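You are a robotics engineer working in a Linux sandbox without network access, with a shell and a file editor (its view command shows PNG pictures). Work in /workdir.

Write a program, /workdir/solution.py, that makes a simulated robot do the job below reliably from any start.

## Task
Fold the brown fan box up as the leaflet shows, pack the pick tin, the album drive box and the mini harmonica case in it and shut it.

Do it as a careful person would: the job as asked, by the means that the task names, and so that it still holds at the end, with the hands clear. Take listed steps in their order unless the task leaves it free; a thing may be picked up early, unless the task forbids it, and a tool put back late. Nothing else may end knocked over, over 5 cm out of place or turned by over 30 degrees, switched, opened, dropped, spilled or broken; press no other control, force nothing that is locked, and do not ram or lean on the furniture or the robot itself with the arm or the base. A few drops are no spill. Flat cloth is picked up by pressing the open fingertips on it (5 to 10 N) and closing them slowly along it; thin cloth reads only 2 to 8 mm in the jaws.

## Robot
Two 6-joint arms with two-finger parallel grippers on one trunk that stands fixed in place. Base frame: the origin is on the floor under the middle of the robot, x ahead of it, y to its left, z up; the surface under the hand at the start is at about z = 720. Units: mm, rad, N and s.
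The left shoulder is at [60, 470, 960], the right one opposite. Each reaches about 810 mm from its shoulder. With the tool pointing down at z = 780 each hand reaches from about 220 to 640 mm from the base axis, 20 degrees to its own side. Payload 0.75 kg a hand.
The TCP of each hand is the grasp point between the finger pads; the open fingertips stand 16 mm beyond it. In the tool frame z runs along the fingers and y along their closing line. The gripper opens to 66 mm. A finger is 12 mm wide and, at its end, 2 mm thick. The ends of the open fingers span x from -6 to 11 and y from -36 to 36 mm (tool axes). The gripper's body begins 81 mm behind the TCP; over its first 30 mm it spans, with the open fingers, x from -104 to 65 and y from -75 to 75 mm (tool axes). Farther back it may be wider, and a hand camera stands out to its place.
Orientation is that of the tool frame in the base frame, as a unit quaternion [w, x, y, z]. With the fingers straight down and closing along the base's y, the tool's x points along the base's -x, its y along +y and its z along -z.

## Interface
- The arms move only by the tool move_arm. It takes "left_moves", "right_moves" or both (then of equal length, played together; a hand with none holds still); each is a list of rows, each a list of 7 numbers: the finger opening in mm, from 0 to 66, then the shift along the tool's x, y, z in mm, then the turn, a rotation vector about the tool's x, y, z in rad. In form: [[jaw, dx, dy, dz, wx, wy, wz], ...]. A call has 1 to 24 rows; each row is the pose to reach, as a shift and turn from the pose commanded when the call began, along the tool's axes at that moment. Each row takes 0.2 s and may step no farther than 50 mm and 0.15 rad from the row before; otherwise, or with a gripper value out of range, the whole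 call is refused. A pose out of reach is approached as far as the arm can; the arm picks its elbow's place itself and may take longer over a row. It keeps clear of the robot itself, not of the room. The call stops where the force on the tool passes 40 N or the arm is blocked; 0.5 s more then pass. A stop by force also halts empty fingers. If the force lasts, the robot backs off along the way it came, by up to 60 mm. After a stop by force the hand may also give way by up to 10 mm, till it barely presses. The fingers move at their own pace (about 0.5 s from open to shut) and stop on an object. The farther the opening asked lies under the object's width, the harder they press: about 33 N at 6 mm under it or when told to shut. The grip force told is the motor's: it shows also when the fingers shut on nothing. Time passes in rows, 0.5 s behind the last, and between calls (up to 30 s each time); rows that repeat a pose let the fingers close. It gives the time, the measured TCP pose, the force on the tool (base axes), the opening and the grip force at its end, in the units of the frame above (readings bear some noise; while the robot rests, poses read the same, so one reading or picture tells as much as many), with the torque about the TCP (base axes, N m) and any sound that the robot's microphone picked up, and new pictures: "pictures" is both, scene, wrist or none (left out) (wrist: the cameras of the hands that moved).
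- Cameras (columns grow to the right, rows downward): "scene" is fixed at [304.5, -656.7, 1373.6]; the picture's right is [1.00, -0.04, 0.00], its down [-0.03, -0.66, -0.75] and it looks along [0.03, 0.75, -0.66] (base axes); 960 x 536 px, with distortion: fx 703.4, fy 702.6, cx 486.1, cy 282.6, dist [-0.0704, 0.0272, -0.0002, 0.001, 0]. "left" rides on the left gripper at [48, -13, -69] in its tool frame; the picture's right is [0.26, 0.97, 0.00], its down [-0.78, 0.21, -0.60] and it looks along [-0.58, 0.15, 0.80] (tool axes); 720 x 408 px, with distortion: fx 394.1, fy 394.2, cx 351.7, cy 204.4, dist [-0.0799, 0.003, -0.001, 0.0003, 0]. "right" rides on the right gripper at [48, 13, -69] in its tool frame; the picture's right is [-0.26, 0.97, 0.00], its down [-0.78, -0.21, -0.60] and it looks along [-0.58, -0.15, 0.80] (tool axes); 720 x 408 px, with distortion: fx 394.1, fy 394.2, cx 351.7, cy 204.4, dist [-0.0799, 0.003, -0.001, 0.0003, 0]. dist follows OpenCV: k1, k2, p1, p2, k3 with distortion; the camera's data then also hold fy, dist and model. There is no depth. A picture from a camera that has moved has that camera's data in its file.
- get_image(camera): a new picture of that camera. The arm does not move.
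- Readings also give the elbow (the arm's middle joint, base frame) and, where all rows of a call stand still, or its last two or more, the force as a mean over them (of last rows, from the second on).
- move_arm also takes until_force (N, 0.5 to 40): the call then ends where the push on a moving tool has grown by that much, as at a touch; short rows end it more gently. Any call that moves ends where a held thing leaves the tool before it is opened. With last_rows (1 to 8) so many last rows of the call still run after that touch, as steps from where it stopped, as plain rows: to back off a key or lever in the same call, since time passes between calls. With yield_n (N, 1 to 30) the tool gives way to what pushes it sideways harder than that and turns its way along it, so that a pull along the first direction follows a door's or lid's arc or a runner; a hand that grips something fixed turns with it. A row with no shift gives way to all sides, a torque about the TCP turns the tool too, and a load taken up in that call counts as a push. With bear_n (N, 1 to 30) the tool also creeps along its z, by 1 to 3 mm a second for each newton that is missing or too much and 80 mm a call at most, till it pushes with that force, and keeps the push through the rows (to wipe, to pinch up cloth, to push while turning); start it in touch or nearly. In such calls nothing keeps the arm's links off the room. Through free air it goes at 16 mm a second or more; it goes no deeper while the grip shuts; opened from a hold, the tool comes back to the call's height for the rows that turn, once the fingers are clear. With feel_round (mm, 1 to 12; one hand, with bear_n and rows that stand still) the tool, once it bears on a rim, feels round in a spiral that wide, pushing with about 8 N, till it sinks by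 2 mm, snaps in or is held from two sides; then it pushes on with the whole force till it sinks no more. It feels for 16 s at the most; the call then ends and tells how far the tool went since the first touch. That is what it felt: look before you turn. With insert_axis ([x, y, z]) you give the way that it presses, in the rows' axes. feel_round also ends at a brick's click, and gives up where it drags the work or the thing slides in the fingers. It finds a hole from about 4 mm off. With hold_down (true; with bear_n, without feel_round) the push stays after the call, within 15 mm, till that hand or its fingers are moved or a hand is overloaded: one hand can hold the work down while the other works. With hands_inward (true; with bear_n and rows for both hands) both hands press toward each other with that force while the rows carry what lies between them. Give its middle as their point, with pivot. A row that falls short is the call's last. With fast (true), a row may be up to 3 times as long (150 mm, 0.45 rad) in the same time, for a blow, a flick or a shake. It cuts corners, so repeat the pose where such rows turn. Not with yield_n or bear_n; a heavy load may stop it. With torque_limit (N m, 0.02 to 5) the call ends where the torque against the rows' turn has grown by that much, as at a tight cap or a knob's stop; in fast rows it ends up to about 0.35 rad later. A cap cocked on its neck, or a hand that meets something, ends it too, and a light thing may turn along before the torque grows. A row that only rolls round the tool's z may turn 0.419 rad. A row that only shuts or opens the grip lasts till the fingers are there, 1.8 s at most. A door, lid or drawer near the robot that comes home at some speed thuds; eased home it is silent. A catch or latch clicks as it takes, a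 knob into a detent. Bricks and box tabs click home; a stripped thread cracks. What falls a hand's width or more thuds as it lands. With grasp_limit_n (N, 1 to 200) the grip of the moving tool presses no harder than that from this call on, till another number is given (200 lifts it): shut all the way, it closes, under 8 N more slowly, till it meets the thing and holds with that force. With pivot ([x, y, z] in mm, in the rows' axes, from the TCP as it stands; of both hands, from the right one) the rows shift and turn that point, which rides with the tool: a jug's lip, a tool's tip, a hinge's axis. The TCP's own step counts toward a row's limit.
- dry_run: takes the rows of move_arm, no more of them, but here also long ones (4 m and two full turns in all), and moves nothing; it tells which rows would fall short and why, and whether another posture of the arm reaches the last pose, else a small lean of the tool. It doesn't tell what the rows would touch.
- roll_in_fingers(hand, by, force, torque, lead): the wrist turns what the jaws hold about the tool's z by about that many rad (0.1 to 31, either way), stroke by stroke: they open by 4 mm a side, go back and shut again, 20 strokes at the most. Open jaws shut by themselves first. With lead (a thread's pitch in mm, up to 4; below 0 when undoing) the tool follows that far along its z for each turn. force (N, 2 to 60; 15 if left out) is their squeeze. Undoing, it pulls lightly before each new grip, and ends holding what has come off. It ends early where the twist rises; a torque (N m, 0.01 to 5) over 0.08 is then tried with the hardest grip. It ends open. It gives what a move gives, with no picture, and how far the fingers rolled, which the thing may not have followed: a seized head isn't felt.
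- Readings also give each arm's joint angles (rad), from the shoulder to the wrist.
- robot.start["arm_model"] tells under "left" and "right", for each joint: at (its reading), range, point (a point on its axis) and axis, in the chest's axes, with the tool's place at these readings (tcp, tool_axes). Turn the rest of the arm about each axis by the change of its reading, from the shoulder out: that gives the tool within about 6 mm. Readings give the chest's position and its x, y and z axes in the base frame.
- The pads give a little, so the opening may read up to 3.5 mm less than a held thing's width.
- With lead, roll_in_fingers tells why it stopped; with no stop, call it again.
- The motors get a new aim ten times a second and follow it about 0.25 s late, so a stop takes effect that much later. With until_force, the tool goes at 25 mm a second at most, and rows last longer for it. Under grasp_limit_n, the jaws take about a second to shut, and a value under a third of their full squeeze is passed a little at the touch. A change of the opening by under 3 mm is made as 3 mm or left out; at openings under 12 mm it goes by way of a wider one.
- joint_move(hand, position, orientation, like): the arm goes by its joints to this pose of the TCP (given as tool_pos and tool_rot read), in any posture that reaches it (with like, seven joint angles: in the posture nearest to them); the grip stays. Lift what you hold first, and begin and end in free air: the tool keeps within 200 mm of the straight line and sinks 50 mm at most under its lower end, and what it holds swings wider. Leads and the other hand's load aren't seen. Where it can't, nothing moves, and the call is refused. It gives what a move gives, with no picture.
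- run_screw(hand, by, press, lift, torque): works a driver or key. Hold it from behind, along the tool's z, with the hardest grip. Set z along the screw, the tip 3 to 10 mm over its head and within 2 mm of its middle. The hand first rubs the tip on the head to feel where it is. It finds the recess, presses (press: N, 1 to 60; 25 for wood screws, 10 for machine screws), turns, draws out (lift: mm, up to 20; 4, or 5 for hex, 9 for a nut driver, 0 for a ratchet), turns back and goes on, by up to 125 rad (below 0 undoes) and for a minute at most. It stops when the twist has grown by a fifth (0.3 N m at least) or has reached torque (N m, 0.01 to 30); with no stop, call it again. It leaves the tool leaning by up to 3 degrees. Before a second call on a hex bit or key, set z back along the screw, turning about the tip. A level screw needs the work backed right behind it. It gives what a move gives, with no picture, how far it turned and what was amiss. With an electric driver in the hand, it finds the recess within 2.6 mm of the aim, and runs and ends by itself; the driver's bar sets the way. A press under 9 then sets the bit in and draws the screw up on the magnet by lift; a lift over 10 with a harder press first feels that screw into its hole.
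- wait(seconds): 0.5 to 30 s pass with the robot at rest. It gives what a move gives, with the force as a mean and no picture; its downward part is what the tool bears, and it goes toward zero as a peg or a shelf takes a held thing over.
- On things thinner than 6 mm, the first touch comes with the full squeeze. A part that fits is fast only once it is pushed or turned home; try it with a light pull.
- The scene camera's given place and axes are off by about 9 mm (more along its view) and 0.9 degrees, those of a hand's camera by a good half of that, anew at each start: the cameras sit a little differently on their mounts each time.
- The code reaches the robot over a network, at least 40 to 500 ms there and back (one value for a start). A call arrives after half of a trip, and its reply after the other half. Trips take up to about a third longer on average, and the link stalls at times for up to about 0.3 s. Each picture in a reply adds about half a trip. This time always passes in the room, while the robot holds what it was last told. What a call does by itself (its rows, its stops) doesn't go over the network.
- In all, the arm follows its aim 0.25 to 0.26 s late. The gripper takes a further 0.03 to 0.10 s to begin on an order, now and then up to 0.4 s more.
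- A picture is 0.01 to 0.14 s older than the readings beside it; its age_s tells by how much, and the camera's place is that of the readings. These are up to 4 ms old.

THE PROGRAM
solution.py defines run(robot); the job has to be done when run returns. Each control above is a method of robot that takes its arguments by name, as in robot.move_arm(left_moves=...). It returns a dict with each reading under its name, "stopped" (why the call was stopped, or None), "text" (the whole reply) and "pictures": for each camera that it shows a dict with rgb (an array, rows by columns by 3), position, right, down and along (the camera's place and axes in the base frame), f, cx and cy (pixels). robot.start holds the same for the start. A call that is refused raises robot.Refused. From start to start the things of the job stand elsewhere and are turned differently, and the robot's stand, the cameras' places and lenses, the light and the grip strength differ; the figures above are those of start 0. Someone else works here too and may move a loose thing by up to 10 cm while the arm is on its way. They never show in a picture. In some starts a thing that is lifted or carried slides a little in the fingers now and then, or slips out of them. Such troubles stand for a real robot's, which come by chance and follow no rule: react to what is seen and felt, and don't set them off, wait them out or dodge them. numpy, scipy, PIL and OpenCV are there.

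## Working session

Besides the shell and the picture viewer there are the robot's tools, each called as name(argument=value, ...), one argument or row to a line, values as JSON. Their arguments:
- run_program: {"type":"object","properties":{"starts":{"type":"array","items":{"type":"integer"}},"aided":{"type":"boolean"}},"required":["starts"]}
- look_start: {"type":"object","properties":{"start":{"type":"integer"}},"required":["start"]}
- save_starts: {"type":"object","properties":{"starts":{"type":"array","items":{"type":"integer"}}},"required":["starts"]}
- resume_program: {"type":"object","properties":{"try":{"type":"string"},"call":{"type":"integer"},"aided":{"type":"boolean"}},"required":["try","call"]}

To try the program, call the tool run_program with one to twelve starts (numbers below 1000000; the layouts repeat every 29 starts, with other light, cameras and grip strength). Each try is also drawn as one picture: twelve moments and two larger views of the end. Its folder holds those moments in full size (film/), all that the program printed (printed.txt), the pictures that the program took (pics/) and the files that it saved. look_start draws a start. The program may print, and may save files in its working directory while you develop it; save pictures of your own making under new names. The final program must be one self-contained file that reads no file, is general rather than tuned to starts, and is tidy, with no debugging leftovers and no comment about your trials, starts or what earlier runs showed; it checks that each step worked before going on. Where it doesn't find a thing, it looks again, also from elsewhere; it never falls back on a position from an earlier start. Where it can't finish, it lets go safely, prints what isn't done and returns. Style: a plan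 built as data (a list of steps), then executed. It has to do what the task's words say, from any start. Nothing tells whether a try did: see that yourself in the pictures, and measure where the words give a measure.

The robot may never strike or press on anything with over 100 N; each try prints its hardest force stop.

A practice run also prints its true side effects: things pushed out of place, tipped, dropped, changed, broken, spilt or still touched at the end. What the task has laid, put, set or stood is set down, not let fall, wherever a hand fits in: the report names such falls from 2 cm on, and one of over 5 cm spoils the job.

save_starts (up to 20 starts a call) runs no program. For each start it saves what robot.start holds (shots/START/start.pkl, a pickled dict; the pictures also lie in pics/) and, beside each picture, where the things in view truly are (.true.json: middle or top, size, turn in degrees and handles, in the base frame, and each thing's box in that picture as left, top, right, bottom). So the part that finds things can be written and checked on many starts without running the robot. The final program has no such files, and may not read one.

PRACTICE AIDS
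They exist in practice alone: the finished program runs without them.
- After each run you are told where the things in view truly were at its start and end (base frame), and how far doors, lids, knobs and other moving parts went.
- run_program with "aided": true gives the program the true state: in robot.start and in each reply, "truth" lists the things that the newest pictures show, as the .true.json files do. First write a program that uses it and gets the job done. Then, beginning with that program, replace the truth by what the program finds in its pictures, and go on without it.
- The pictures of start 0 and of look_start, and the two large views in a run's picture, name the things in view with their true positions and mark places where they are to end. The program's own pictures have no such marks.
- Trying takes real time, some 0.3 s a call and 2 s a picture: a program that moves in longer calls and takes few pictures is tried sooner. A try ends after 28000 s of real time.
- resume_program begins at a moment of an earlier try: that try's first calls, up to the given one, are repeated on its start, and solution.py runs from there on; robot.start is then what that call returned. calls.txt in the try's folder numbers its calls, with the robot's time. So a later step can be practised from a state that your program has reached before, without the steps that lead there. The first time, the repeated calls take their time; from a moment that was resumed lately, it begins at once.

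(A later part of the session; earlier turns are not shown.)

```bash
cd /workdir; sed -n 1,400p src/e_job.py
```

```text
# --------------------------------------------------------------- the steps

PARK = vec(0.2, -0.3, 1.9, 0, 1.4, 0.2)
OTHER = {"left": "right", "right": "left"}
INWARD = {"left": -1, "right": 1}       # along the box's y, from a hand's side toward the other's
HOLD = 14.0
EDGE_PUSH = 8.0
DRAG = 3.0
CREEP = 0.15                            # how much farther than the card a finger that slides it goes
NEAR_SIDE_X, WORK_X = 392.0, 348.0
FROM_ASIDE = {"lean": (-10, 0), "camera": -EX}
PACK_LEAN, ROW_END = 12.0, 64.0
BODY = np.array([(x, y, -97) for x in (-110, 60) for y in (-75, 75)] + [(0, -36, 0), (0, 36, 0)])
SHELF_X, SHELF_Z = 180.0, 860.0         # the arms stand on a shelf that the hands have to keep off


def tool(lean, camera):
    """Tool axes: the hand leans by (x, y) degrees from straight down and has its camera on the given side."""
    z = -vec(*np.tan(np.radians(lean)), 1)
    return aim(z, np.cross(z, camera))


def raised(T, height):
    return pose(p=EZ * height) @ T


def yaw_of(T):
    return np.arctan2(T[1, 0], T[0, 0])


class Job(Rig):
    def __init__(self, robot):
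        super().__init__(robot)
        self.held, self.last_seen, self.low = set(), {}, None

    def way(self, point, axes, jaw=0, push=(0, 0, 0), pace=25.0, press=0.0):
        """A waypoint given in the box frame."""
        B = self.known.box()
        return Way(B @ pose(axes, point), jaw, B[:3, :3] @ np.asarray(push, float), pace, press)

    def local(self, hand):
        """Where the fingertips are in the box frame."""
        return (inverse(self.known.box()) @ self.tip(hand))[:3, 3]

    def shelf_gap(self, hand, tip, spare=8):
        """How far a pose keeps the hand off the shelf, both as seen and as the robot reckons;
        minus infinity unless it is in reach with so much to spare."""
        q = self.known.joints(hand, tip, REACH - spare)
        if q is None:
            return -np.inf
        corners = np.r_[apply(tip, BODY), apply(chain(hand, q)[0], BODY + TIP)]
        return corners[corners[:, 2] < SHELF_Z, 0].min(initial=np.inf) - SHELF_X

    def near_x(self, hand, y, overhang):
        """The box's x at which a hand can work so far from its middle on the robot's side."""
        tip = pose(tool((-5, -INWARD[hand] * 30), EY * INWARD[hand]), (NEAR_SIDE_X - overhang, y, TABLE))
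        return np.clip(NEAR_SIDE_X + 18 - self.shelf_gap(hand, tip, 0), WORK_X, NEAR_SIDE_X + 25)

    def within_reach(self, hand, tip):
        """A pose in free air, drawn toward the shoulder as far as the reach asks for."""
        back = unit((shoulder(hand) - tip[:3, 3]) * (1, 1, 0))
        for shift in range(0, 80, 6):
            if self.known.joints(hand, pose(p=back * shift) @ tip, REACH - 3) is not None:
                return pose(p=back * shift) @ tip
        raise Failed(f"the {hand} hand cannot get to {np.round(tip[:3, 3])}")

    def rise(self, hand, height=120.0):
        """Lift a hand clear; one that holds the card goes back along its fingers."""
        at = self.goal(hand)
        way_up = at[:3, 2] / at[2, 2] if hand in self.held else EZ
        self.held.discard(hand)
        now = at[2, 3] - TABLE
        if now < height - 5:
            stages = [pose(p=way_up * (z - now)) @ at for z in (now + 6, 62, height) if z > now]
            self.move(**{hand: [Way(at)] + [Way(self.within_reach(hand, stage)) for stage in stages]})

    def fly(self, hand, tip, height=120.0):
        """Go to above a pose, over everything."""
        self.rise(hand, min(height, 120))
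        self.swing(hand, self.known.joints(hand, self.within_reach(hand, raised(tip, max(0, TABLE + height - tip[2, 3])))))

    def park(self, hand):
        if np.abs(self.arms[hand].q - PARK).max() > 0.05:
            self.rise(hand)
            self.swing(hand, PARK)

    def slant(self, hand, point, axes, least):
        """The least lean at which the hand reaches a point of the box; axes gives the tool's axes for a lean."""
        for lean in range(least, 49, 2):
            if self.known.joints(hand, self.way(point, axes(lean)).tip, REACH - 8) is not None:
                return lean
        raise Failed(f"the {hand} hand cannot reach the box where it lies")

    def hold(self, hand, spot, camera=None):
        """Hold the card down at a spot with the shut fingers, the hand leaning to its own side."""
        def axes(lean):
            return tool((0, -INWARD[hand] * lean), EY * INWARD[hand]) if camera is None else tool((40 - 1.5 * lean, -lean), camera)

        R = axes(self.slant(hand, (*spot, 0), axes, 30))
        self.park(OTHER[hand])
        self.fly(hand, self.way((*spot, 0), R).tip)
        self.move(**{hand: [self.way((*spot, 14), R)] + [self.way((*spot, 4), R, pace=4, press=HOLD * u) for u in (0, 0.6, 1)]})
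        self.held.add(hand)

    def work(self, hand, ways, pictures="none", **options):
        """Move a hand while the other, if it holds the card, takes up part of its push."""
        rows = {hand: self.steps(hand, ways)}
        holder = OTHER[hand]
        if holder in self.held:
            rows[holder] = [(self.arms[holder].q, 0, vec(*(-0.7 * push[:2]), 0, HOLD)) for _, _, push in rows[hand]]
        self.play(rows, pictures, **options)

    # ---- looking

    def viewpoint(self, hand, target, distance, lean=(0, 22), camera=None):
        """A pose from which the hand's camera sees target just past the fingertips, or None.
        The lean's y counts toward the hand's own side; it is raised where the reach asks for that."""
        for more in (0, 8, 16, 24):
            R = tool((lean[0], -INWARD[hand] * (lean[1] + more)), EY * INWARD[hand] if camera is None else camera)
            tip = pose(R, target + R @ unit(self.known.camera_at_tip[hand][:3, 3]) * distance)
            if self.shelf_gap(hand, tip) > 10:
                return tip
        return None

    def snap(self, hand, tip=None, cameras="wrist"):
        """Pictures with the jaws open, from a pose or from where the hand is."""
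        if tip is not None:
            self.fly(hand, tip, tip[2, 3] - TABLE)
        self.move(cameras, **{hand: [Way(self.goal(hand), 66)]})
        return [Picture(self.reply, camera) for camera in (hand, "scene") if camera in self.reply["pictures"]]

    def look(self, hand, spot, distance=170.0, cameras="wrist", **stance):
        """Find the box again, looking down on a spot of it; from farther and with the other hand if need be."""
        self.known.loosen_box(4, 2)
        for eye, farther in ((hand, 0), (hand, 130), (OTHER[hand], 130)):
            if OTHER[eye] not in self.held or eye != hand:
                self.park(OTHER[eye])
            tip = self.viewpoint(eye, apply(self.known.box(), (*spot, 0)), distance + farther, **stance)
            if tip is None:
                continue
            pictures = self.snap(eye, tip, "both" if farther else cameras)
            if self.known.see(pictures[0]):
                for picture in pictures[1:]:
                    self.known.see(picture)
                return pictures
            if self.known.find(pictures, 135, 40):
                return pictures
        raise Failed("the box is not to be seen")

    def overview(self):
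        """Pictures of the whole table, from all three cameras."""
        for hand in HANDS:
            self.park(hand)
        pictures = [Picture(self.robot.get_image(camera="scene"), "scene")]
        for hand, x, y in (("right", 340, -90), ("right", 440, -60), ("left", 340, 250), ("left", 450, 220)):
            self.park(OTHER[hand])
            pictures += self.snap(hand, self.viewpoint(hand, vec(x, y, TABLE), 350))
        return pictures

    def survey(self):
        """Find the blank and the free table round it."""
        self.known = Estimate()
        self.known.x[:2] = 380, 150
        pictures = self.overview()
        if not self.known.find(pictures, 225, 180):
            raise Failed("the flat box is not to be seen")
        self.plan_places(self.known.obstacles(pictures + self.calibrate("left")))

    def plan_places(self, obstacles):
        """Find the free part of the table, and choose the box's y within it for the stages of the work."""
        x, y, _ = obstacles.T
        lane, left = (x > 250) & (x < 480), y > apply(self.known.box(), BLANK_MIDDLE)[1]
        self.low, self.high, self.heap = y[lane & ~left].max(initial=-450), y[lane & left].min(initial=660), obstacles[left & (x < 520)]
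        self.ahead = x[(x > 500) & (y > self.low + 80) & (y < self.high - 80)].min(initial=680)
        self.flat_y = self.low + np.clip(self.high - self.low - 302, 188, 200)
        self.roll_y = min(self.flat_y, max(self.low + 98, 20))
        self.lid_y = max(self.low + 86, min(self.high - 400, -20))
        self.pack_y = max(self.lid_y, min(self.high - 340, -60))

    def calibrate(self, hand):
        """Look at the flat blank in several postures, to learn how the arm and its camera truly sit."""
        self.park(OTHER[hand])
        inward, pictures = EY * INWARD[hand], []
        ends = sorted((vec(0, 130, 0), vec(0, -105, 0)), key=lambda end: apply(self.known.box(), end) @ inward)
        for end, x, distance, lean, camera in (
                (0, -60, 130, (0, 25), inward), (1, 50, 150, (-15, 30), inward + EX), (0, 70, 110, (10, 18), inward),
                (0, 0, 190, (0, 25), -EX), (1, -40, 150, (12, 12), inward - EX), (0, 70, 130, (-5, 5), -EX)):
            tip = self.viewpoint(hand, apply(self.known.box(), ends[end]) + EX * x, distance, lean, camera)
            if tip is not None:
                pictures += self.snap(hand, tip)
                if not self.known.see(pictures[-1], 45, 10):
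                    self.known.find(pictures[-1:], 135, 40)
        for y in (56, 110, 0, 160, -50, 200):
            tip = self.viewpoint(hand, apply(self.known.box(), (0, y, 0)) + inward * 25, 60)
            if tip is not None:
                pictures += self.snap(hand, tip)
                fingers = fit_fingers(pictures)
                if fingers is not None:
                    self.known.camera_at_tip[hand] = fingers
                    return pictures
        raise Failed(f"the {hand} fingers are not to be seen over the card")

    # ---- bringing the blank into place

    def middle_for(self, yaws, wish):
        """The place nearest to wish at which the middle of the blank, turned by any of these yaws, leaves it free."""
        corners = np.concatenate([(np.concatenate(SLABS) - BLANK_MIDDLE) @ rot_z(yaw).T for yaw in yaws])
        least, most = self.low + 8 - corners[:, 1].min(), self.high - 22 - corners[:, 1].max()
        y = max(min(max(wish[1], least), most), least - 18)
        return vec(min(wish[0], self.ahead - 12 - corners[:, 0].max()), y, TABLE)

    def pressing(self, hand, path):
        """Poses of the shut fingers on the card at these points, as upright as the reach allows; or None."""
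        for lean in (10, 18, 26, 34):
            R = tool((-8, -INWARD[hand] * lean), EY * INWARD[hand])
            tips = [pose(R, (*point[:2], TABLE + CARD + 5.5 * sind(lean))) for point in path]
            if all(self.shelf_gap(hand, tip, 12) > 6 for tip in tips):
                return tips
        return None

    def slide(self, **paths):
        """Slide the card under the shut fingers of one hand or both, which go through these poses."""
        ways = {}
        for hand, tips in paths.items():
            pulls = [unit((b - a)[:3, 3] + 1e-6 * EX) * DRAG for a, b in zip(tips, tips[1:])]
            ways[hand] = ([Way(raised(tips[0], 12), 0), Way(tips[0], 0, pace=5), Way(tips[0], 0, press=5)],
                          [Way(tip, 0, pull, 40, 5) for tip, pull in zip(tips, pulls[:1] + pulls)]
                          + [Way(tips[-1], 0, pulls[-1], press=5)] * 2 + [Way(tips[-1], 0, press=5), Way(tips[-1], 0)],
                          [Way(raised(tips[-1], 80), 0)])
        for hand in paths:
            self.fly(hand, ways[hand][0][0].tip, 80)
        for part in range(3):
            self.move(**{hand: ways[hand][part] for hand in paths})

    def shove(self, hand, spot, shift):
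        """Slide the card by a spot of it, at first more sideways than ahead or back."""
        u = np.linspace(0, 1, 2 + int(np.linalg.norm(shift) / 9))
        tips = self.pressing(hand, apply(self.known.box(), spot)[:2] + np.c_[u ** 2, u] * shift * (1 + CREEP))
        if tips is None:
            raise Failed(f"the {hand} hand cannot reach the box")
        self.park(OTHER[hand])
        self.slide(**{hand: tips})
        self.known.x[:2] += shift
        self.known.loosen_box(8, 5)

    def plan_stroke(self, stroke, wish):
        """The blank's pose after it has turned by stroke and neared wish, and the best paths of two fingertips on it."""
        yaw, middle = self.known.x[2], apply(self.known.box(), BLANK_MIDDLE)
        goal = self.middle_for([yaw + stroke], wish)
        u = np.linspace(0, 1, 2 + int((abs(stroke) * 170 + np.linalg.norm(goal - middle)) / 11))
        middles = np.array([self.middle_for(yaw + stroke * (v + vec(0, 0.1)), middle + (goal - middle) * v) for v in u])
        middles += np.outer(np.clip(1 - 4 * u, 0, 1), middle - middles[0])
        boxes = [pose(rot_z(yaw + stroke * v), place) @ pose(p=-BLANK_MIDDLE) for v, place in zip(u, middles)]
        spots = [FACE_POINT]
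        for before, after in zip(boxes, boxes[1:]):
            spots.append(spots[-1] + CREEP * (spots[-1] - apply(inverse(after) @ before, spots[-1])))
        safe = inland(FACE_POINT + 2.5 * (np.array(spots) - FACE_POINT)).min(0) > 11
        paths = np.array([apply(B, points[safe]) for B, points in zip(boxes, spots)]).swapaxes(0, 1)
        apart = (paths[:, None, :, 1] - paths[None, :, :, 1]).min(2)
        tips = functools.cache(lambda hand, k: self.pressing(hand, paths[k]))
        for left, right in sorted(np.argwhere(apart > 150), key=lambda pair: -apart[tuple(pair)]):
            if tips("left", left) and tips("right", right):
                return boxes[-1], tips("left", left), tips("right", right)
        return None

    def wish(self):
        """Where the middle of the blank is to lie."""
        return vec(NEAR_SIDE_X, self.flat_y + BLANK_MIDDLE[1])

    def draw_out(self, depths):
        """Hold the cloth that lies on the blank, and draw the blank out from under it;
        depths tells how far inside the blank's outline each point of the cloth is."""
        caught, points = self.heap[depths > -6].mean(0), apply(self.known.box(), FACE_POINT)
        length = apply(self.known.box(), EDGE_POINT)[:, 1].min() - self.low
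        behind = sorted(self.heap[depths < -22], key=lambda point: np.linalg.norm(point - caught - 20 * EY))
        ends = sorted(points[inland(FACE_POINT) > 20], key=lambda point: point[1] + abs(point[0] - caught[0]))
        pin = next(filter(None, (self.pressing("left", [point]) for point in behind[:300])), None)
        tips = next(filter(None, (self.pressing("right", np.linspace(end, end - EY * length * (1 + CREEP), 16)) for end in ends)), None)
        if pin is None or tips is None:
            raise Failed("the hands cannot get at the blank and the cloth on it")
        self.park("right")
        self.fly("left", pin[0], 140)
        self.move(left=[Way(raised(pin[0], 60), 30), Way(raised(pin[0], 6), pace=8), Way(raised(pin[0], 6), press=6)])
        self.slide(right=tips)
        self.move(left=[Way(raised(pin[0], 10)), Way(raised(pin[0], 130), pace=15)])
        self.known.x[1] -= length

    def free_blank(self):
        """Slide the blank to where it has room to turn."""
        for nearest in (40, 40, 80, 80):
            goal = self.middle_for(self.known.x[2] + vec(-0.3, 0, 0.3), self.wish())
            shift = (goal - apply(self.known.box(), BLANK_MIDDLE))[:2]
            depths = inland(apply(inverse(self.known.box()), self.heap))
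            if (depths > -6).sum() > 3:
                self.draw_out(depths)
            elif np.linalg.norm(shift) > nearest or shift[1] < -10:
                self.shove("left", BLANK_MIDDLE, shift)
            else:
                return self.calibrate("right")
            pictures = self.overview()
            if not self.known.find(pictures, 135, 40):
                raise Failed("the flat box is not to be seen")
            self.plan_places(self.known.obstacles(pictures))
        raise Failed("the blank does not come free")

    def turn_blank(self):
        """Turn the blank, under two fingertips, till its lid points to the left."""
        wish = self.wish()
        for _ in range(10):
            yaw = wrapped(self.known.x[2])
            off = apply(self.known.box(), BLANK_MIDDLE) - self.middle_for([0], wish)
            if abs(yaw) < np.radians(3) and np.abs(off).max() < 7:
                return
            ways_round = [-yaw] + [np.sign(yaw) * 2 * np.pi - yaw] * int(abs(yaw) > 2.4)
            plans = (self.plan_stroke(np.clip(left, -most, most), wish - (nearer, 0))
                     for nearer in (0, 40) for left in ways_round for most in np.radians((70, 55, 40, 25)))
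            plan = next(filter(None, plans), None)
            if plan is None:
                raise Failed("the hands cannot turn the blank where it lies")
            self.park("right")
            self.slide(left=plan[1], right=plan[2])
            self.known.x[:3] = *plan[0][:2, 3], yaw_of(plan[0])
            self.known.loosen_box(10, 8)
            self.look("left", BLANK_MIDDLE[:2], 250, "both")
        raise Failed("the blank would not turn")

    # ---- folding

    def bring(self, x, y, locked=False):
        """Have the middle of the box's floor lie at a place; with no x, at any that is good to work at."""
        x = np.clip(self.known.x[0], WORK_X, NEAR_SIDE_X) if x is None else x
        for _ in range(4):
            shift = (x, y) - self.known.x[:2]
            if np.all(np.abs(shift) < (9, 9 if locked else 14)) and (abs(wrapped(self.known.x[2])) < 0.1 or not locked):
                return
            hand = "left" if self.known.x[1] > -20 else "right"
            if locked:
                self.carry(x, y)
            else:
                self.shove(hand, vec(0, 15, 0), shift)
            self.look(hand, (0, 20), 230)
        raise Failed("the box would not slide")

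    def ready(self, hand, held_at, spot, camera=None):
        """Have the other hand hold the card, and know where it lies under this one."""
        for _ in range(4):
            if OTHER[hand] in self.held and np.linalg.norm(self.local(OTHER[hand]) - (*held_at, 4)) < 14:
                return
            self.hold(OTHER[hand], held_at, camera)
            self.look(hand, spot)
        raise Failed("the box will not keep still")

    def check(self, hand, spot, crease, hoped, least, **stance):
        """Look at a crease that has just been worked."""
        self.known.expect(crease, hoped, 25)
        for distance in (170, 260):
            self.look(hand, spot, distance, **stance)
            if self.known.doubt(crease) < 12:
                break
        if self.known.angle(crease) < least:
            raise Failed(f"the {crease} stands at {self.known.angle(crease):.0f} degrees")

    def meet_edge(self, hand, tip, out, push, down):
        """Set the outer finger on the table beside an edge and slide it up to it; tip is the pose at which
        it should touch. Gives how much farther out than that it does."""
        out = self.known.box()[:3, :3] @ out
        beside = pose(p=out * 4) @ tip
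        self.work(hand, [Way(raised(beside, 7), 66), Way(beside, pace=3), Way(beside, press=down)])
        self.work(hand, [Way(tip, push=-out * push * u, press=max(down * v, 1))
                         for u, v in ((0.3, 1), (0.6, 1), (0.8, 1), (1, 1), (1, 0.7), (1, 0.4), (1, 0), (1, 0))])
        return np.clip((self.tip(hand) - tip)[:3, 3] @ out, -2.5, 2)

    def lift_edge(self, hand, crease, hinge, out, width, axes, spring, press=0.0):
        """Turn a flat panel up by pressing the outer finger's pad against its edge; once it stands off
        the table, get the finger lower behind it and fold it over. spring is the crease's resistance at the edge."""
        across, first = axes[:, 1] * np.sign(axes[:, 1] @ out), 46
        corner = 5 * abs(axes[2, 0])
        inward = unit((self.known.box()[:3, 3] - shoulder(hand))[:2]) @ (self.known.box()[:3, :3] @ out)[:2]

        def at(x, z, push=(0, 0, 0), down=0.0, pace=5.0):
            return self.way(hinge + out * x + EZ * (z + corner) - across * 33, axes, 66, push, pace, down)

        def arc(angle, push, bend, below=0.0, radius=width, pace=8.0):
            spoke = out * cosd(angle) + EZ * sind(angle)
            ahead = EZ * cosd(angle) - out * sind(angle)
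            return at(radius * cosd(angle), radius * sind(angle) - below, ahead * bend - spoke * push, pace=pace)

        seen, edge = hinge, at(width, 0).tip
        self.fly(hand, at(width + 4, 0).tip)
        for _ in range(3 if self.known.angle(crease) < 9 or self.known.doubt(crease) > 12 else 0):
            hinge = seen + out * self.meet_edge(hand, edge, out, EDGE_PUSH, 4.5 + 2.5 * inward)
            self.work(hand, [at(width, 0, -out * EDGE_PUSH, 1)] * 2
                      + [arc(a, EDGE_PUSH, min(spring, a / 16)) for a in (2.5, 5, 8, 11, 14, 18, 23, *range(28, first + 1, 6))])
            caught = (self.local(hand) + across * 33 - hinge) @ out > width * cosd(first) - 14
            self.work(hand, [arc(first, 0, 0), arc(first - 15, 0, 0, radius=width + 12, pace=15), at(width + 8, 12, pace=15)])
            if caught:
                break
        self.work(hand, [at(width + 8, 12, pace=25), at(width + 6, 2), *[at(width + 6, 2)] * 2])
```

```bash
cd /workdir; sed -n 400,760p src/e_job.py; cat dev/dbg.py
```

```text
        self.work(hand, [at(width + 8, 12, pace=25), at(width + 6, 2), *[at(width + 6, 2)] * 2])
        self.work(hand, [at(width - 2, 2, -out * 5 * u) for u in (0.4, 0.8, 1)]
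                  + [arc(a, 5, min(spring, a / 16), 9) for a in (18, 24, 30, 36, 42, 48)]
                  + [arc(48 + 42 * u, 5 * (1 - u), spring, 9 + 3 * u) for u in np.arange(1, 7) / 6])
        if press:
            radius = width - 14
            self.work(hand, [arc(a, 0, spring * 1.2, -2, radius) for a in range(100, 141, 10)])
            for _ in range(8):
                spoke = self.local(hand) + across * 33 - hinge - EZ * (corner + 3)
                reached = np.degrees(np.arctan2(spoke[2], spoke @ out))
                radius += 0.5 * np.clip(width - 10 - np.hypot(spoke[2], spoke @ out), -6, 3)
                self.work(hand, [arc(np.clip(reached + 6, 140, 164), 0, press, -3, radius)] * 3)
            self.work(hand, [arc(a, 0, 0, 0, width - 10 + (164 - a) * 0.25, 15) for a in range(144, 60, -20)])
        self.rise(hand)

    def lift_sideways(self, hand, crease, hinge, width, spring, press):
        s, e = np.sign(hinge[0]), -INWARD[hand]

        def axes(lean):
            return tool((7 * s + 2, lean * e), -EY * e)

        lean = self.slant(hand, hinge + EX * s * (width - 21), axes, 22)
        self.lift_edge(hand, crease, hinge, EX * s, width, axes(lean), spring, press)

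    def fold_side(self, mark):
        s = int(mark + "1")
        hand = "left" if self.flat_y > 0 else "right"
        e = -INWARD[hand]
        self.bring(self.near_x(hand, self.flat_y, 110) if s < 0 else None, self.flat_y)
        self.ready(hand, (0, -35 * e), (0, 70 * e))
        self.lift_sideways(hand, "side" + mark, vec(86.5 * s, 12 * e, 0), 48, 3.3, 12)
        for end in ("front", "back"):
            self.known.expect(f"{end} ear{mark}", -40, 20)
        self.check(hand, (0, 70 * e), "side" + mark, 93, 86)

    def fold_ear(self, end, mark):
        """Sweep an ear round with the outer finger, whose touching face is kept upright."""
        hand = "left" if end == "back" else "right"
        s, e, crease, upto = int(mark + "1"), -INWARD[hand], f"{end} ear{mark}", 150

        def at(x, y, z, jaw, lean=3, push=(0, 0), pace=10):
            R = tool((lean * s, slant * e), -EY * e)
            across = R[:, 1] * np.sign(R[0, 1] * s)
            return self.way(vec(x * s, y * e, z) - across * jaw / 2, R, jaw, (push[0] * s, push[1] * e, 0), pace)

        def swept(angle, radius=38.0, bend=1.0):
            ahead = -vec(cosd(angle), sind(angle))
            x, y = vec(88, 66) + radius * vec(-sind(angle), cosd(angle)) + (0, 5 * sind(angle))
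            return at(x, y, 11, np.interp(angle, (60, 105), (44, 24)), np.interp(angle, (60, 105, 150), (3, -13, -17)), ahead * bend * 1.2)

        self.bring(self.near_x(hand, self.flat_y + 72 * e, 97) if s < 0 else WORK_X if end == "front" else None, self.flat_y)
        self.ready(hand, (0, -35 if end == "back" else 20), (0, 70 * e))
        slant = max(self.slant(hand, vec(x * s, y * e, z), lambda lean: tool((tilt * s, lean * e), -EY * e), 20)
                    for x, y, z, tilt in ((98, 72, 11, 3), (76, 44, 11, 3), (56, 34, 7, -17)))
        ways = [at(128, 72, 62, 60, pace=25), at(128, 72, 11, 60, pace=12), at(118, 92, 11, 56, push=(-0.8, 0.5)), at(104, 102, 11, 50, push=(-1, 0))]
        if self.known.angle(crease) > 20:
            ways = [at(116, 100, 62, 20, pace=25), at(116, 100, 11, 20, pace=12)]
        self.fly(hand, ways[0].tip)
        self.work(hand, ways + [swept(angle) for angle in range(0, 61, 15)])
        self.work(hand, [swept(angle) for angle in range(75, upto + 1, 15)] + [swept(upto)] * 12)
        self.work(hand, [swept(angle, bend=0) for angle in range(upto - 20, 50, -20)])
        if end == "front":
            self.work(hand, [at(55, 92, 62, 44, pace=20), at(104, 44, 62, 56, pace=25), at(104, 44, 35, 56, pace=15),
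                             at(86.5, 44, 35, 56, push=(-1.5, 0), pace=6), at(86.5, 44, 35, 56, push=(-1.5, 0))])
            self.work(hand, [at(100, 44, 35, 56)])
        self.rise(hand)
        self.known.expect("side" + mark, self.known.angle("side" + mark), 10)
        self.check(hand, (50 * s, 75 * e), crease, 85, 65)

    def across_front(self, y, z, lean, jaw, finger, push=(0, 0), pace=10.0, down=0.0):
        """A waypoint for the right hand closing across the front wall; (y, z) is the place of the outer
        (finger -1) or the inner (1) fingertip."""
        middle = vec(0, y, z) - finger * jaw / 2 * vec(0, cosd(lean), sind(lean))
        return self.way(middle, tool((0, -lean), -EX), jaw, (0, *push), pace, down)

    def lip_front(self):
        """Bend the inner wall up off the table, by the outer finger's pad against its edge."""
        def at(y, z, push=(0, 0), pace=5.0, down=0.0):
            return self.across_front(y + off, z, 8, 66, -1, push, pace, down)

        def arc(angle):
            spoke, ahead = vec(-cosd(angle), sind(angle)), vec(sind(angle), cosd(angle))
            return at(*(vec(-122, 0) + 48 * spoke), ahead * min(4, angle / 9) - spoke * 9, 8)

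        off = 0.0
        self.bring(WORK_X, self.flat_y)
        self.ready("right", (0, 20), (0, -70))
        self.fly("right", at(-175, 0).tip)
        off = -self.meet_edge("right", at(-170, 0).tip, -EY, 9, 1.5)
        self.work("right", [at(-170, 0, (9, 0), down=1)] * 2
                  + [arc(a) for a in (2.5, 5, 8, 11, 14, 18, 23, 28, 34, 40, 45, 50, 50, 50)])
        self.work("right", [at(-157, 35), at(-180, 34, pace=15)])

    def raise_front(self):
        """Push the inner wall up, lift the front wall by the fold at its end, then get under it and stand it up."""
        def at(y, z, push=(0, 0), pace=10.0):
            return self.across_front(y, z, 28, 66, -1, push, pace)

        def arc(angle, radius, bend, squeeze=0.0):
            spoke, ahead = vec(-cosd(angle), sind(angle)), vec(sind(angle), cosd(angle))
            return at(*(vec(-69, 0) + radius * spoke), ahead * bend - spoke * squeeze, 8)

        self.lip_front()
        self.work("right", [at(-184, 40, pace=25), at(-182, 14, pace=25), at(-178, 2), arc(2, 92, 1), arc(8, 88, 1.3), arc(16, 83, 1.5), arc(23, 77, 2)])
        self.work("right", [at(-135, 18, (1, 0)), at(-128, 6, (2, 0)), at(-124, 2, (4, 0)), at(-124, 2, (6, 0))]
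                  + [arc(a, 55, min(4, a / 4), 6) for a in (5, 9, 14, 20, 27, 34, 41, 48, 48, 48)])
        self.work("right", [arc(46, 56, 0), arc(25, 62, 0), at(-130, 4), at(-118, 4, (1, 0))]
                  + [arc(a, r, 3.5) for a, r in ((14, 45), (25, 42), (40, 41), (55, 41), (70, 41), (84, 41))])
        self.work("right", [arc(84, 41, 3.5)] * 5 + [at(-85, 45, pace=15), at(-125, 60, pace=15), at(-150, 100, pace=25)])
        self.known.expect("top", 4, 3)
        self.known.expect("inner", 16, 5)
        self.check("right", (0, -90), "front", 45, 33, **FROM_ASIDE)

    def roll_front(self):
        def inner(y, z, lean, jaw, push=(0, 0), pace=8.0):
            return self.across_front(y, z, lean, jaw, 1, push, pace)

        def over(angle):
            spoke, ahead = vec(sind(angle), cosd(angle)), vec(cosd(angle), -sind(angle))
            return inner(*(vec(-69, 49.1) + 17 * spoke - 1.1 * ahead), 28 - angle / 11, 45, min(3 + angle / 15, 8) * ahead)

        def outer(z, lean, jaw, push, pace=5.0):
            return self.across_front(-70 + (48 - z) * min(0, sind(lean)), z, lean, jaw, -1, push, pace)

        self.bring(WORK_X, self.roll_y)
        self.ready("right", (0, 20), (0, -70))
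        self.fly("right", inner(-150, 110, 28, 45).tip)
        self.work("right", [inner(-150, 110, 28, 45, pace=25), inner(-150, 55, 28, 45, pace=20), inner(-125, 56, 28, 45, (1, 0), 12),
                            inner(-98, 64, 28, 45, (2, 0)), inner(-75, 66, 28, 45, (3, 0))])
        self.work("right", [over(a) for a in range(0, 106, 15)] + [over(105)], kneading=True)
        self.work("right", [outer(27, 10, 41, (3, -6)), outer(21, 3, 36, (2, -9))], kneading=True)
        self.work("right", [outer(14, -3, 35, (2, -12)), outer(4, -3, 35, (2, -18))] + [outer(4, -3, 35, (2, -18))] * 2, kneading=True)
        self.work("right", [outer(8, -3, 35, (2, 0))] * 2, kneading=True)
        self.work("right", [outer(8, -3, 20, (2, 0))] * 3, kneading=True)
        self.work("right", [self.across_front(-65, 7, -3, 0, 0)] * 4, kneading=True)
        self.work("right", [self.across_front(-65, 6, -3, 0, 0, (-6, -3))], kneading=True)
        self.work("right", [inner(-61, 4, -3, jaw, (-7, -6)) for jaw in (12, 16, 20, 20, 20, 20)], kneading=True)
        self.work("right", [self.across_front(-65, 4, 0, 24, 0), self.across_front(-65, 30, 3, 30, 0),
                            self.across_front(-65, 66, 8, 30, 0, pace=20)])
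        self.arms["right"].find_command(self.reply)
        self.known.expect("top", 82, 3)
        self.known.expect("inner", 98, 3)
        self.check("right", (0, -30), "front", 90, 80)
        self.known.lock({"front": 89.5, "top": 84, "inner": 95, "front ear+": 90, "front ear-": 90, "side+": 90, "side-": 90})

    def press_down(self, x, y, force):
        """Press on the box at the height of its rim with the ends of the shut fingers."""
        R = tool((0, -2), EY)
        self.fly("right", self.way((x, y, 0), R).tip)
        self.move(right=[self.way((x, y, 72), R), self.way((x, y, 51), R, pace=5)]
                  + [self.way((x, y, 50), R, push=-EZ * force * u) for u in (0.3, 0.7, 1, 1, 1, 0)])

    def lock_front(self):
        """Unless the tabs have clicked into the floor, press on the front wall's top till they do."""
        for x in (0, 35, -35):
            if self.clicks < 2:
                self.press_down(x, -64, 15)
                self.look("right", (0, -30))

    def pinch_front(self, z):
        self.park("left")
        self.fly("right", self.across_front(-65, z, 2, 36, 0).tip)
        self.move(right=[self.across_front(-65, height, 2, 32, 0, pace=15) for height in (62, 62, z)])
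        self.move(right=[self.across_front(-65, z, 2, 0, 0)] * 3)

    def let_go_front(self, z):
        self.move(right=[self.across_front(-65, z, 2, 30, 0)] * 3)
        self.rise("right")

    def carry(self, x, y):
        """Slide the box by its front wall."""
        self.pinch_front(27)
        self.known.x[:3] = x, y, 0
        self.move(right=[self.across_front(-65, 28, 2, 0, 0)] + [self.across_front(-65, 27, 2, 0, 0)] * 2)
        self.let_go_front(27)

    def crease_wing(self, mark):
        s = int(mark + "1")
        self.bring(self.near_x("left", self.lid_y + 198, 98), self.lid_y, True)
        self.ready("left", (-15, 138), (0, 260), -EX)
        self.lift_sideways("left", "wing" + mark, vec(82 * s, 198, 0), 40.5, 3.5, 10)
        self.check("left", (-30 * s, 270), "wing" + mark, 100, 86)

    def crease_flap(self):
        self.ready("left", (-15, 138), (0, 260), -EX)
        self.lift_edge("left", "flap", vec(0, 245.4, 0), EY, 39.6, tool((0, 12), -EX), 4.3)
        self.check("left", (0, 270), "flap", 45, 33)

    def behind_lid(self, point, lean, push=(0, 0), pace=12.0):
        """A waypoint (y, z) for the shut left fingers, the hand leaning back from the lid."""
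        return self.way((0, *point), tool((0, lean), -EY), 0, (0, *push), pace)

    def on_lid(self, back, lid, along, lean, push=0.0, pace=12.0):
        """The same for a place on the lid's outside, with the two creases at these angles."""
        spoke, normal = vec(cosd(back + lid), sind(back + lid)), vec(-sind(back + lid), cosd(back + lid))
        hinge = vec(69 + 48 * cosd(back), 1.2 + 48 * sind(back))
        return self.behind_lid(hinge + spoke * along - normal * (1.2 + 5 * abs(normal @ (cosd(lean), -sind(lean)))),
                               lean, normal * push, pace)

    def under_lid(self, corner, slope, push=0.0, pace=12.0):
        """The same with the lid's far edge at corner and the lid at that slope, resting on the fingers."""
        along = vec(cosd(max(slope, 63)), sind(max(slope, 63)))
        normal = vec(-along[1], along[0])
        return self.behind_lid(corner - along * 30 - normal * 6, 40, vec(-sind(slope), cosd(slope)) * push, pace)

    def raise_back(self):
        def pinch(tilt):
            way = self.across_front(-65, 14, 2, 0, 0, pace=15)
            B = self.known.box()
            way.tip = B @ about(vec(0, -70, 0), EX, tilt) @ inverse(B) @ way.tip
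            return way

        def lifted(back, lid, push=1.3):
            corner = vec(69, 1) + 48 * vec(cosd(back), sind(back)) + 128.4 * vec(cosd(back + lid), sind(back + lid))
            return self.under_lid(corner, back + lid, push)

        self.bring(None, self.lid_y, True)
        self.pinch_front(14)
        self.move(right=[pinch(tilt) for tilt in range(4, 21, 4)])
        self.fly("left", self.under_lid(vec(266, 180), 20).tip)
        self.move(left=[self.under_lid(vec(236, 104), 20, pace=20), self.under_lid(vec(225, 100), 20, pace=6)])
        self.move(right=[pinch(tilt) for tilt in range(16, -1, -4)], left=[lifted(24, 12, 0.6)])
        self.move(left=[lifted(back, 14 + back / 20) for back in range(30, 91, 10)])
        self.move(left=[lifted(90, 30, 1.8)] * 25)
        self.move(left=[lifted(back, 8, 0) for back in (80, 65, 50, 35)] + [self.under_lid(vec(266, 180), 20, pace=20)])
        self.let_go_front(14)
        self.known.expect("lid", 10, 8)
        self.known.expect("flap", self.known.angle("flap"), 6)
        self.check("right", (0, 0), "back", 42, 25)

    # ---- packing

    def contents(self):
        """Look into the box. Gives the items that lie in it, with their corners in the box frame."""
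        inside = {}
        for name, item in self.known.find_items(self.look("right", (0, -10))[0]).items():
            self.last_seen[name] = item
            corners = apply(inverse(self.known.box()) @ item.pose,
                            [(a * item.length / 2, b * item.width / 2, 0) for a in (-1, 1) for b in (-1, 1)])
            if np.abs(corners[:, :2].mean(0)).max() < 69:
                inside[name] = corners
        return inside

    def grip(self, item):
        """The fingertips' pose for taking an item across its width, leaning sideways no more than need be."""
        for way_round in (1, -1):
            ahead, across = item.pose[:3, :2].T * way_round
            for side in sorted(range(-20, 21, 2), key=abs):
                tip = pose(tool(across[:2] * side - ahead[:2] * PACK_LEAN, ahead),
                           item.pose[:3, 3] + EZ * max(5, item.width / 2 * abs(sind(side)) + 1))
                if self.shelf_gap("right", tip, 4) > 1:
                    return tip
        raise Failed("the item lies out of reach")

    def hover(self, name):
        """Go over where an item was last seen, and follow it if it has moved. Gives it once it is between the fingers."""
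        for _ in range(4):
            if name not in self.last_seen:
                break
            aimed = self.last_seen.pop(name)
            item = self.known.find_items(self.snap("right", raised(self.grip(aimed), 85))[0]).get(name)
            if item:
                self.last_seen[name] = item
                if np.linalg.norm((item.pose - aimed.pose)[:3, 3]) < 12:
                    return item
        return None

    def seek(self, name):
        """Find an item, from as many places as it takes, and end over it."""
        spots = [(x, self.low + y, distance) for y, distance in ((-40, 240), (-110, 200), (40, 220)) for x in (380, 490, 290)]
        for x, y, distance in spots:
            item = self.hover(name)
            if item:
                return item
            tip = self.viewpoint("right", vec(x, y, TABLE), distance, (0, 14))
            if tip is not None:
                self.last_seen.update(self.known.find_items(self.snap("right", tip)[0]))
        raise Failed(f"the {name} is not to be seen")

    def slot(self, item, others):
        """Where in the box the fingers have room to put an item: its x, and the height of what it will lie on."""
        xs = np.arange(ROW_END - item.width / 2, item.width / 2 - ROW_END - 5, -1)
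        gaps = np.min([xs * 0 + 8] + [np.maximum(c[:, 0].min() - xs, xs - c[:, 0].max()) - item.width / 2 for c in others], 0)
        return (xs[gaps.argmax()], CARD) if gaps.max() > 2 else (0, CARD + 21)

    def pack(self, name):
        def stowed(corners):
            return np.abs(corners[:, 0]).max() < 76 and corners[:, 1].min() > -54

        self.bring(WORK_X, self.pack_y, True)
        inside = self.contents()
        if name not in inside or not stowed(inside.pop(name)):
            item = self.seek(name)
            self.take(item, *self.slot(item, inside.values()))
            inside = self.contents()
            if name not in inside or not stowed(inside[name]):
                raise Failed(f"the {name} does not lie in the box as it should")

    def take(self, item, x, floor):
        """Lift an item over the front wall and set it down in the box."""
        tip, R = self.grip(item), tool((0, -PACK_LEAN), EY)
        depth, jaw = tip[2, 3] - item.pose[2, 3], min(item.width + 18, 66)

        def over(z, jaw=0, pace=25.0, y=4):
            return self.way((x, y, depth + z), R, jaw, pace=pace)

        self.move(right=[Way(raised(tip, 45), jaw), Way(raised(tip, 24), jaw), Way(tip, jaw, pace=8), Way(tip, jaw)])
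        self.play({"right": self.steps("right", [Way(tip, 0)] * 7)}, grasp_limit_n=20)
        if not -6 < self.reply["right_width"] - item.width < 4:
            raise Failed("the fingers missed the item")
        self.move(right=[Way(raised(tip, 8), pace=6), Way(raised(tip, 72)), over(74)])
        self.move(right=[over(floor + 26, pace=15)])
        x += np.clip(x - self.local("right")[0], -3, 3)
        self.move(right=[over(floor - 1, pace=6), over(floor - 1)])
        self.move(right=[over(floor - 1, item.width + 5)] * 4)
        self.move(right=[over(30, item.width + 5, 10, 2), over(110, item.width + 5, y=-10)])

    # ---- shutting

    def before_flap(self, point, push=(0, 0), pace=8.0):
        return self.way((0, *point), tool((0, -40), -EX), 0, (0, *push), pace)

    def shut(self):
        self.bring(WORK_X, self.pack_y, True)
        self.fly("right", self.before_flap((-90, 36)).tip)
        self.move(right=[self.before_flap((-90, 38), pace=25), self.before_flap((-73, 38))])
        self.fly("left", self.behind_lid((250, 140), 50).tip)
        self.move(left=[self.on_lid(42, 3, 112, 55, 0, 25)] + [self.on_lid(a, 10, 115 - (a - 50) / 3, 55 - (a - 50) / 4, 1.3) for a in (55, 65, 75, 85)])
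        self.move(left=[self.on_lid(90, lid, 100 - (lid - 15), 45, 2) for lid in (15, 25, 35, 42)])
        self.move(left=[self.on_lid(90, lid, 73 + (lid - 42) / 3, 42, 2.5, 8) for lid in (48, 54, 60, 64, 64)])
        self.move(right=[self.before_flap(point, pace=15) for point in ((-100, 55), (-98, 82), (-86, 82))])
        self.move(right=[self.before_flap(point, (force, 0), 5)
                         for point, force in (((-81, 76), 1), ((-75, 70), 2), ((-66, 65), 3), ((-55, 62), 4), ((-55, 62), 4))])
        self.move(left=[self.on_lid(90, lid, 81, 42, 4, 4) for lid in (68, 72, 75, 77, 77)])
        self.move(right=[self.before_flap((-65, 64)), self.before_flap((-100, 82), pace=20), self.before_flap((-140, 120), pace=25)])
        self.move(left=[self.on_lid(90, lid, 81, 42, force, 4) for lid, force in ((81, 3), (85, 2), (85, 2), (85, 0))]
                  + [self.behind_lid((0, 120), 42, pace=25)])
        for crease, angle in (("back", 88), ("flap", 86), ("back ear+", 90), ("back ear-", 90)):
            self.known.expect(crease, angle, 2)
        self.check("right", (0, 0), "lid", 88, 76, **FROM_ASIDE)
        self.press_down(0, -58, 8)
        self.check("right", (0, 0), "lid", 92, 86, **FROM_ASIDE)

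    def withdraw(self):
        """Let go of what the fingers hold, and bring both hands clear."""
        for hand in reversed(HANDS):
            with contextlib.suppress(Failed):
                self.swing(hand, read_joints(self.reply, hand))
                if self.arms[hand].jaw < self.reply[hand + "_width"] - 3:
                    self.move(**{hand: [Way(self.goal(hand), min(self.reply[hand + "_width"] + 12, 66))] * 4})
                self.held.add(hand)
                self.rise(hand)
            self.swing(hand, PARK)

    def recover(self):
        """After a step went wrong: bring the hands clear and see where the box now is."""
        self.withdraw()
        if self.low is not None:
            self.known.loosen_box(15, 5)
            self.look("left" if self.known.x[1] > 60 else "right", (0, 0), 230)


import pickle,base64,zlib,traceback
np.set_printoptions(precision=1,suppress=True,linewidth=200)
NAMES={'right side':'side+','left side':'side-','front wall':'front','wall top':'top','inner wall':'inner','back wall':'back','lid':'lid','lid flap':'flap','right lid wing':'wing+','left lid wing':'wing-','right front ear':'front ear+','left front ear':'front ear-','right back ear':'back ear+','left back ear':'back ear-'}
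SHORT={n:n.replace('front ear','fe').replace('back ear','be').replace('side','s').replace('wing','w') for n in NAMES.values()}
def truth(r):
    T={}
    for x in r.get('truth') or []: T.setdefault(x['name'].replace('brown fan box ',''),x)
    return T
def angles(r): return {NAMES[k]:v['now'] for k,v in truth(r).items() if k in NAMES}
def true_box(r):
    T=truth(r); a=[];b=[]
    for k,p,key in (('brown fan box',(0,0),'centre'),('right side',(86.5,0),'pivot'),('left side',(-86.5,0),'pivot'),('front wall',(0,-69),'pivot'),('back wall',(0,69),'pivot')):
        if k in T: a.append(p); b.append(T[k][key][:2])
    if len(a)<2: return None
    a=np.array(a)@[1,1j]; b=np.array(b)@[1,1j]; w=np.sum((b-b.mean())*np.conj(a-a.mean())); w/=abs(w); c=b.mean()-w*a.mean()
    return pose(rot_z(np.angle(w)),[c.real,c.imag,TABLE])
class Tap:
    """Counts calls, prints what truly happened, keeps a log."""
    def __init__(s,robot,n=0): s.r=robot; s.start=robot.start; s.Refused=robot.Refused; s.n=n; s.job=None; s.log=[]; s.seen={}; s.quiet=False
    def __getattr__(s,name):
        def f(**k):
            r=getattr(s.r,name)(**k)
            if name=='dry_run': return r
            s.n+=1; g=s.job; hs=[h for h in HANDS if h+'_moves' in k or k.get('hand')==h]
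            s.log.append(dict(n=s.n,name=name,hs=hs,r={a:b for a,b in r.items() if a!='pictures'},arms={h:dict(a.__dict__) for h,a in g.arms.items()},known=(g.known.x.copy(),g.known.camera_at_tip)))
            an=angles(r); ch=' '.join(f'{SHORT[n]}={v:.0f}' for n,v in an.items() if abs(v-s.seen.get(n,0))>1.2); s.seen.update({n:v for n,v in an.items() if abs(v-s.seen.get(n,0))>1.2})
            B=inverse(g.known.box()); out=''
            for h in hs:
                if h in getattr(g,'held',{}) and len(hs)>1: continue
                a=B@g.known.tip(h,read_joints(r,h)); b=B@g.goal(h); out+=f" {h[0]} {a[:3,3].round().astype(int)} e{(a-b)[:3,3].round().astype(int)} F{np.round(B[:3,:3]@r[h+'_ft_force']).astype(int)} w{r[h+'_width']:.0f}"
            TB=true_box(r); d=''
            if TB is not None:
                D=B@TB; t=truth(r).get('brown fan box',{}).get('tilt',0)
                if np.abs(D[:2,3]).max()>9 or abs(yaw_of(D))>0.03 or t: d=f' box{D[:2,3].round().astype(int)} {np.degrees(yaw_of(D)):.0f}'+(f' tilt {t}' if t else '')
            for n,v in truth(r).items():
                if n in ITEMS or n=='merchandise tray' or n=='tour t-shirt' or 'leaflet' in n:
                    c=vec(*v['centre']); o=s.seen.setdefault('@'+n,c)
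                    if np.abs(c-o).max()>2.5: s.seen['@'+n]=c; ch+=f" {n[:3]}->{(apply(inverse(TB),c) if TB is not None and n in ITEMS else c).round().astype(int)} y{v.get('yaw',0):.0f}"+(f" t{v['tilt']}" if v.get('tilt') else '')
            extra=[l for l in r.get('text','').split('\n') if any(w in l for w in('sound','hear','click','short','clear of','thud'))]
            if (name=='move_arm' and not s.quiet) or ch or extra or r.get('stopped'): print(f'{s.n}{out} | {ch}{d}',*extra,r.get('stopped') or '')
            return r
        return f
def dev(robot,plan,cls=None):
    """plan: list of (name, function(job))."""
    st=pickle.loads(zlib.decompress(base64.b64decode(STATE)))
    tap=Tap(robot,st.get('n',0)); g=(cls or Job)(tap); tap.job=g; first=0
    if 'cal' in st:
        g.known.x,g.known.spread,g.known.camera_at_tip=st['cal']; tap.G=g.known.box()@inverse(true_box(robot.start))
    elif 'known' in st:
        g.known.__dict__.update(st['known']); g.__dict__.update(st['job']); tap.G=st['G']; tap.seen=st['seen']
        for h in HANDS: g.arms[h].__dict__.update(st['arms'][h])
        first=[p[0] for p in plan].index(st['step'])
    else: tap.G=np.eye(4)
    states={}; spy(g); tap.quiet=True
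    import sys,io; out=sys.stdout; sys.stdout=buf=io.StringIO()
    def snap(name): states[name]=pickle.dumps(dict(n=tap.n,step=name,known=g.known.__dict__,arms={h:a.__dict__ for h,a in g.arms.items()},G=tap.G,seen=tap.seen,job={k:v for k,v in g.__dict__.items() if k not in('robot','reply','known','arms','last_seen')}))
    try:
        for name,f in plan[first:]:
            snap(name); print('==',name,'@',tap.n); f(g)
        snap('end'); print('== end @',tap.n)
    except SystemExit: print('!! gave up')
    except Exception: print('!!',traceback.format_exc()[-500:].replace('\n','\n!! '))
    print(*[f'{SHORT[n]}={v:.0f}' for n,v in tap.seen.items() if n in SHORT])
    sys.stdout=out; open('full.txt','w').write(buf.getvalue()); L=buf.getvalue().split('\n')
    print('\n'.join([l[:170] for l in L if VERBOSE or l.startswith(('!!','room','== end')) or 'Error' in l or 'stopped' in l or 'thud' in l]+L[-2:-1]*(not VERBOSE)))
    pickle.dump(states,open('states.pkl','wb')); pickle.dump(KEPT,open('kept.pkl','wb')); pickle.dump(tap.log,open('log.pkl','wb'))
KEPT=[]; VERBOSE=False
def spy(g):
    """Print how each picture fits."""
    if hasattr(Estimate,"spied"): return
    see=Estimate.see; Estimate.spied=True
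    def f(K,p,*a):
        KEPT.append(dict(locked=set(K.locked),x=K.x.copy(),spread=K.spread.copy(),tips=dict(K.camera_at_tip),pic={k:v for k,v in vars(p).items() if k not in('smooth','signs')},truth=g.reply.get('truth'),n=g.robot.n))
        K.note=p.camera[0]+'-'; ok=see(K,p,*a); TB=true_box(g.reply); d=''
        if ok and TB is not None:
            D=inverse(TB)@K.box(); d=f' off{D[:2,3]} {np.degrees(yaw_of(D)):.1f}'
        if ok:
            an=angles(g.reply); d+=''.join(f' {SHORT[n]}={K.angle(n):.0f}±{K.doubt(n):.0f}({an[n]:.0f})' for n in an if abs(K.angle(n)-an[n])>max(3.5,K.doubt(n)*0.6))
        print('   see',K.note,'' if ok else 'NO',d); return ok
    Estimate.see=f
def cheat(g,picture=False):
    if picture or true_box(g.reply) is None: g.reply=g.robot.get_image(camera='scene')
    B=g.robot.G@true_box(g.reply); g.known.x[:3]=B[0,3],B[1,3],yaw_of(B)
    if picture: print('   box',B[:2,3],round(np.degrees(yaw_of(B)),1))
```

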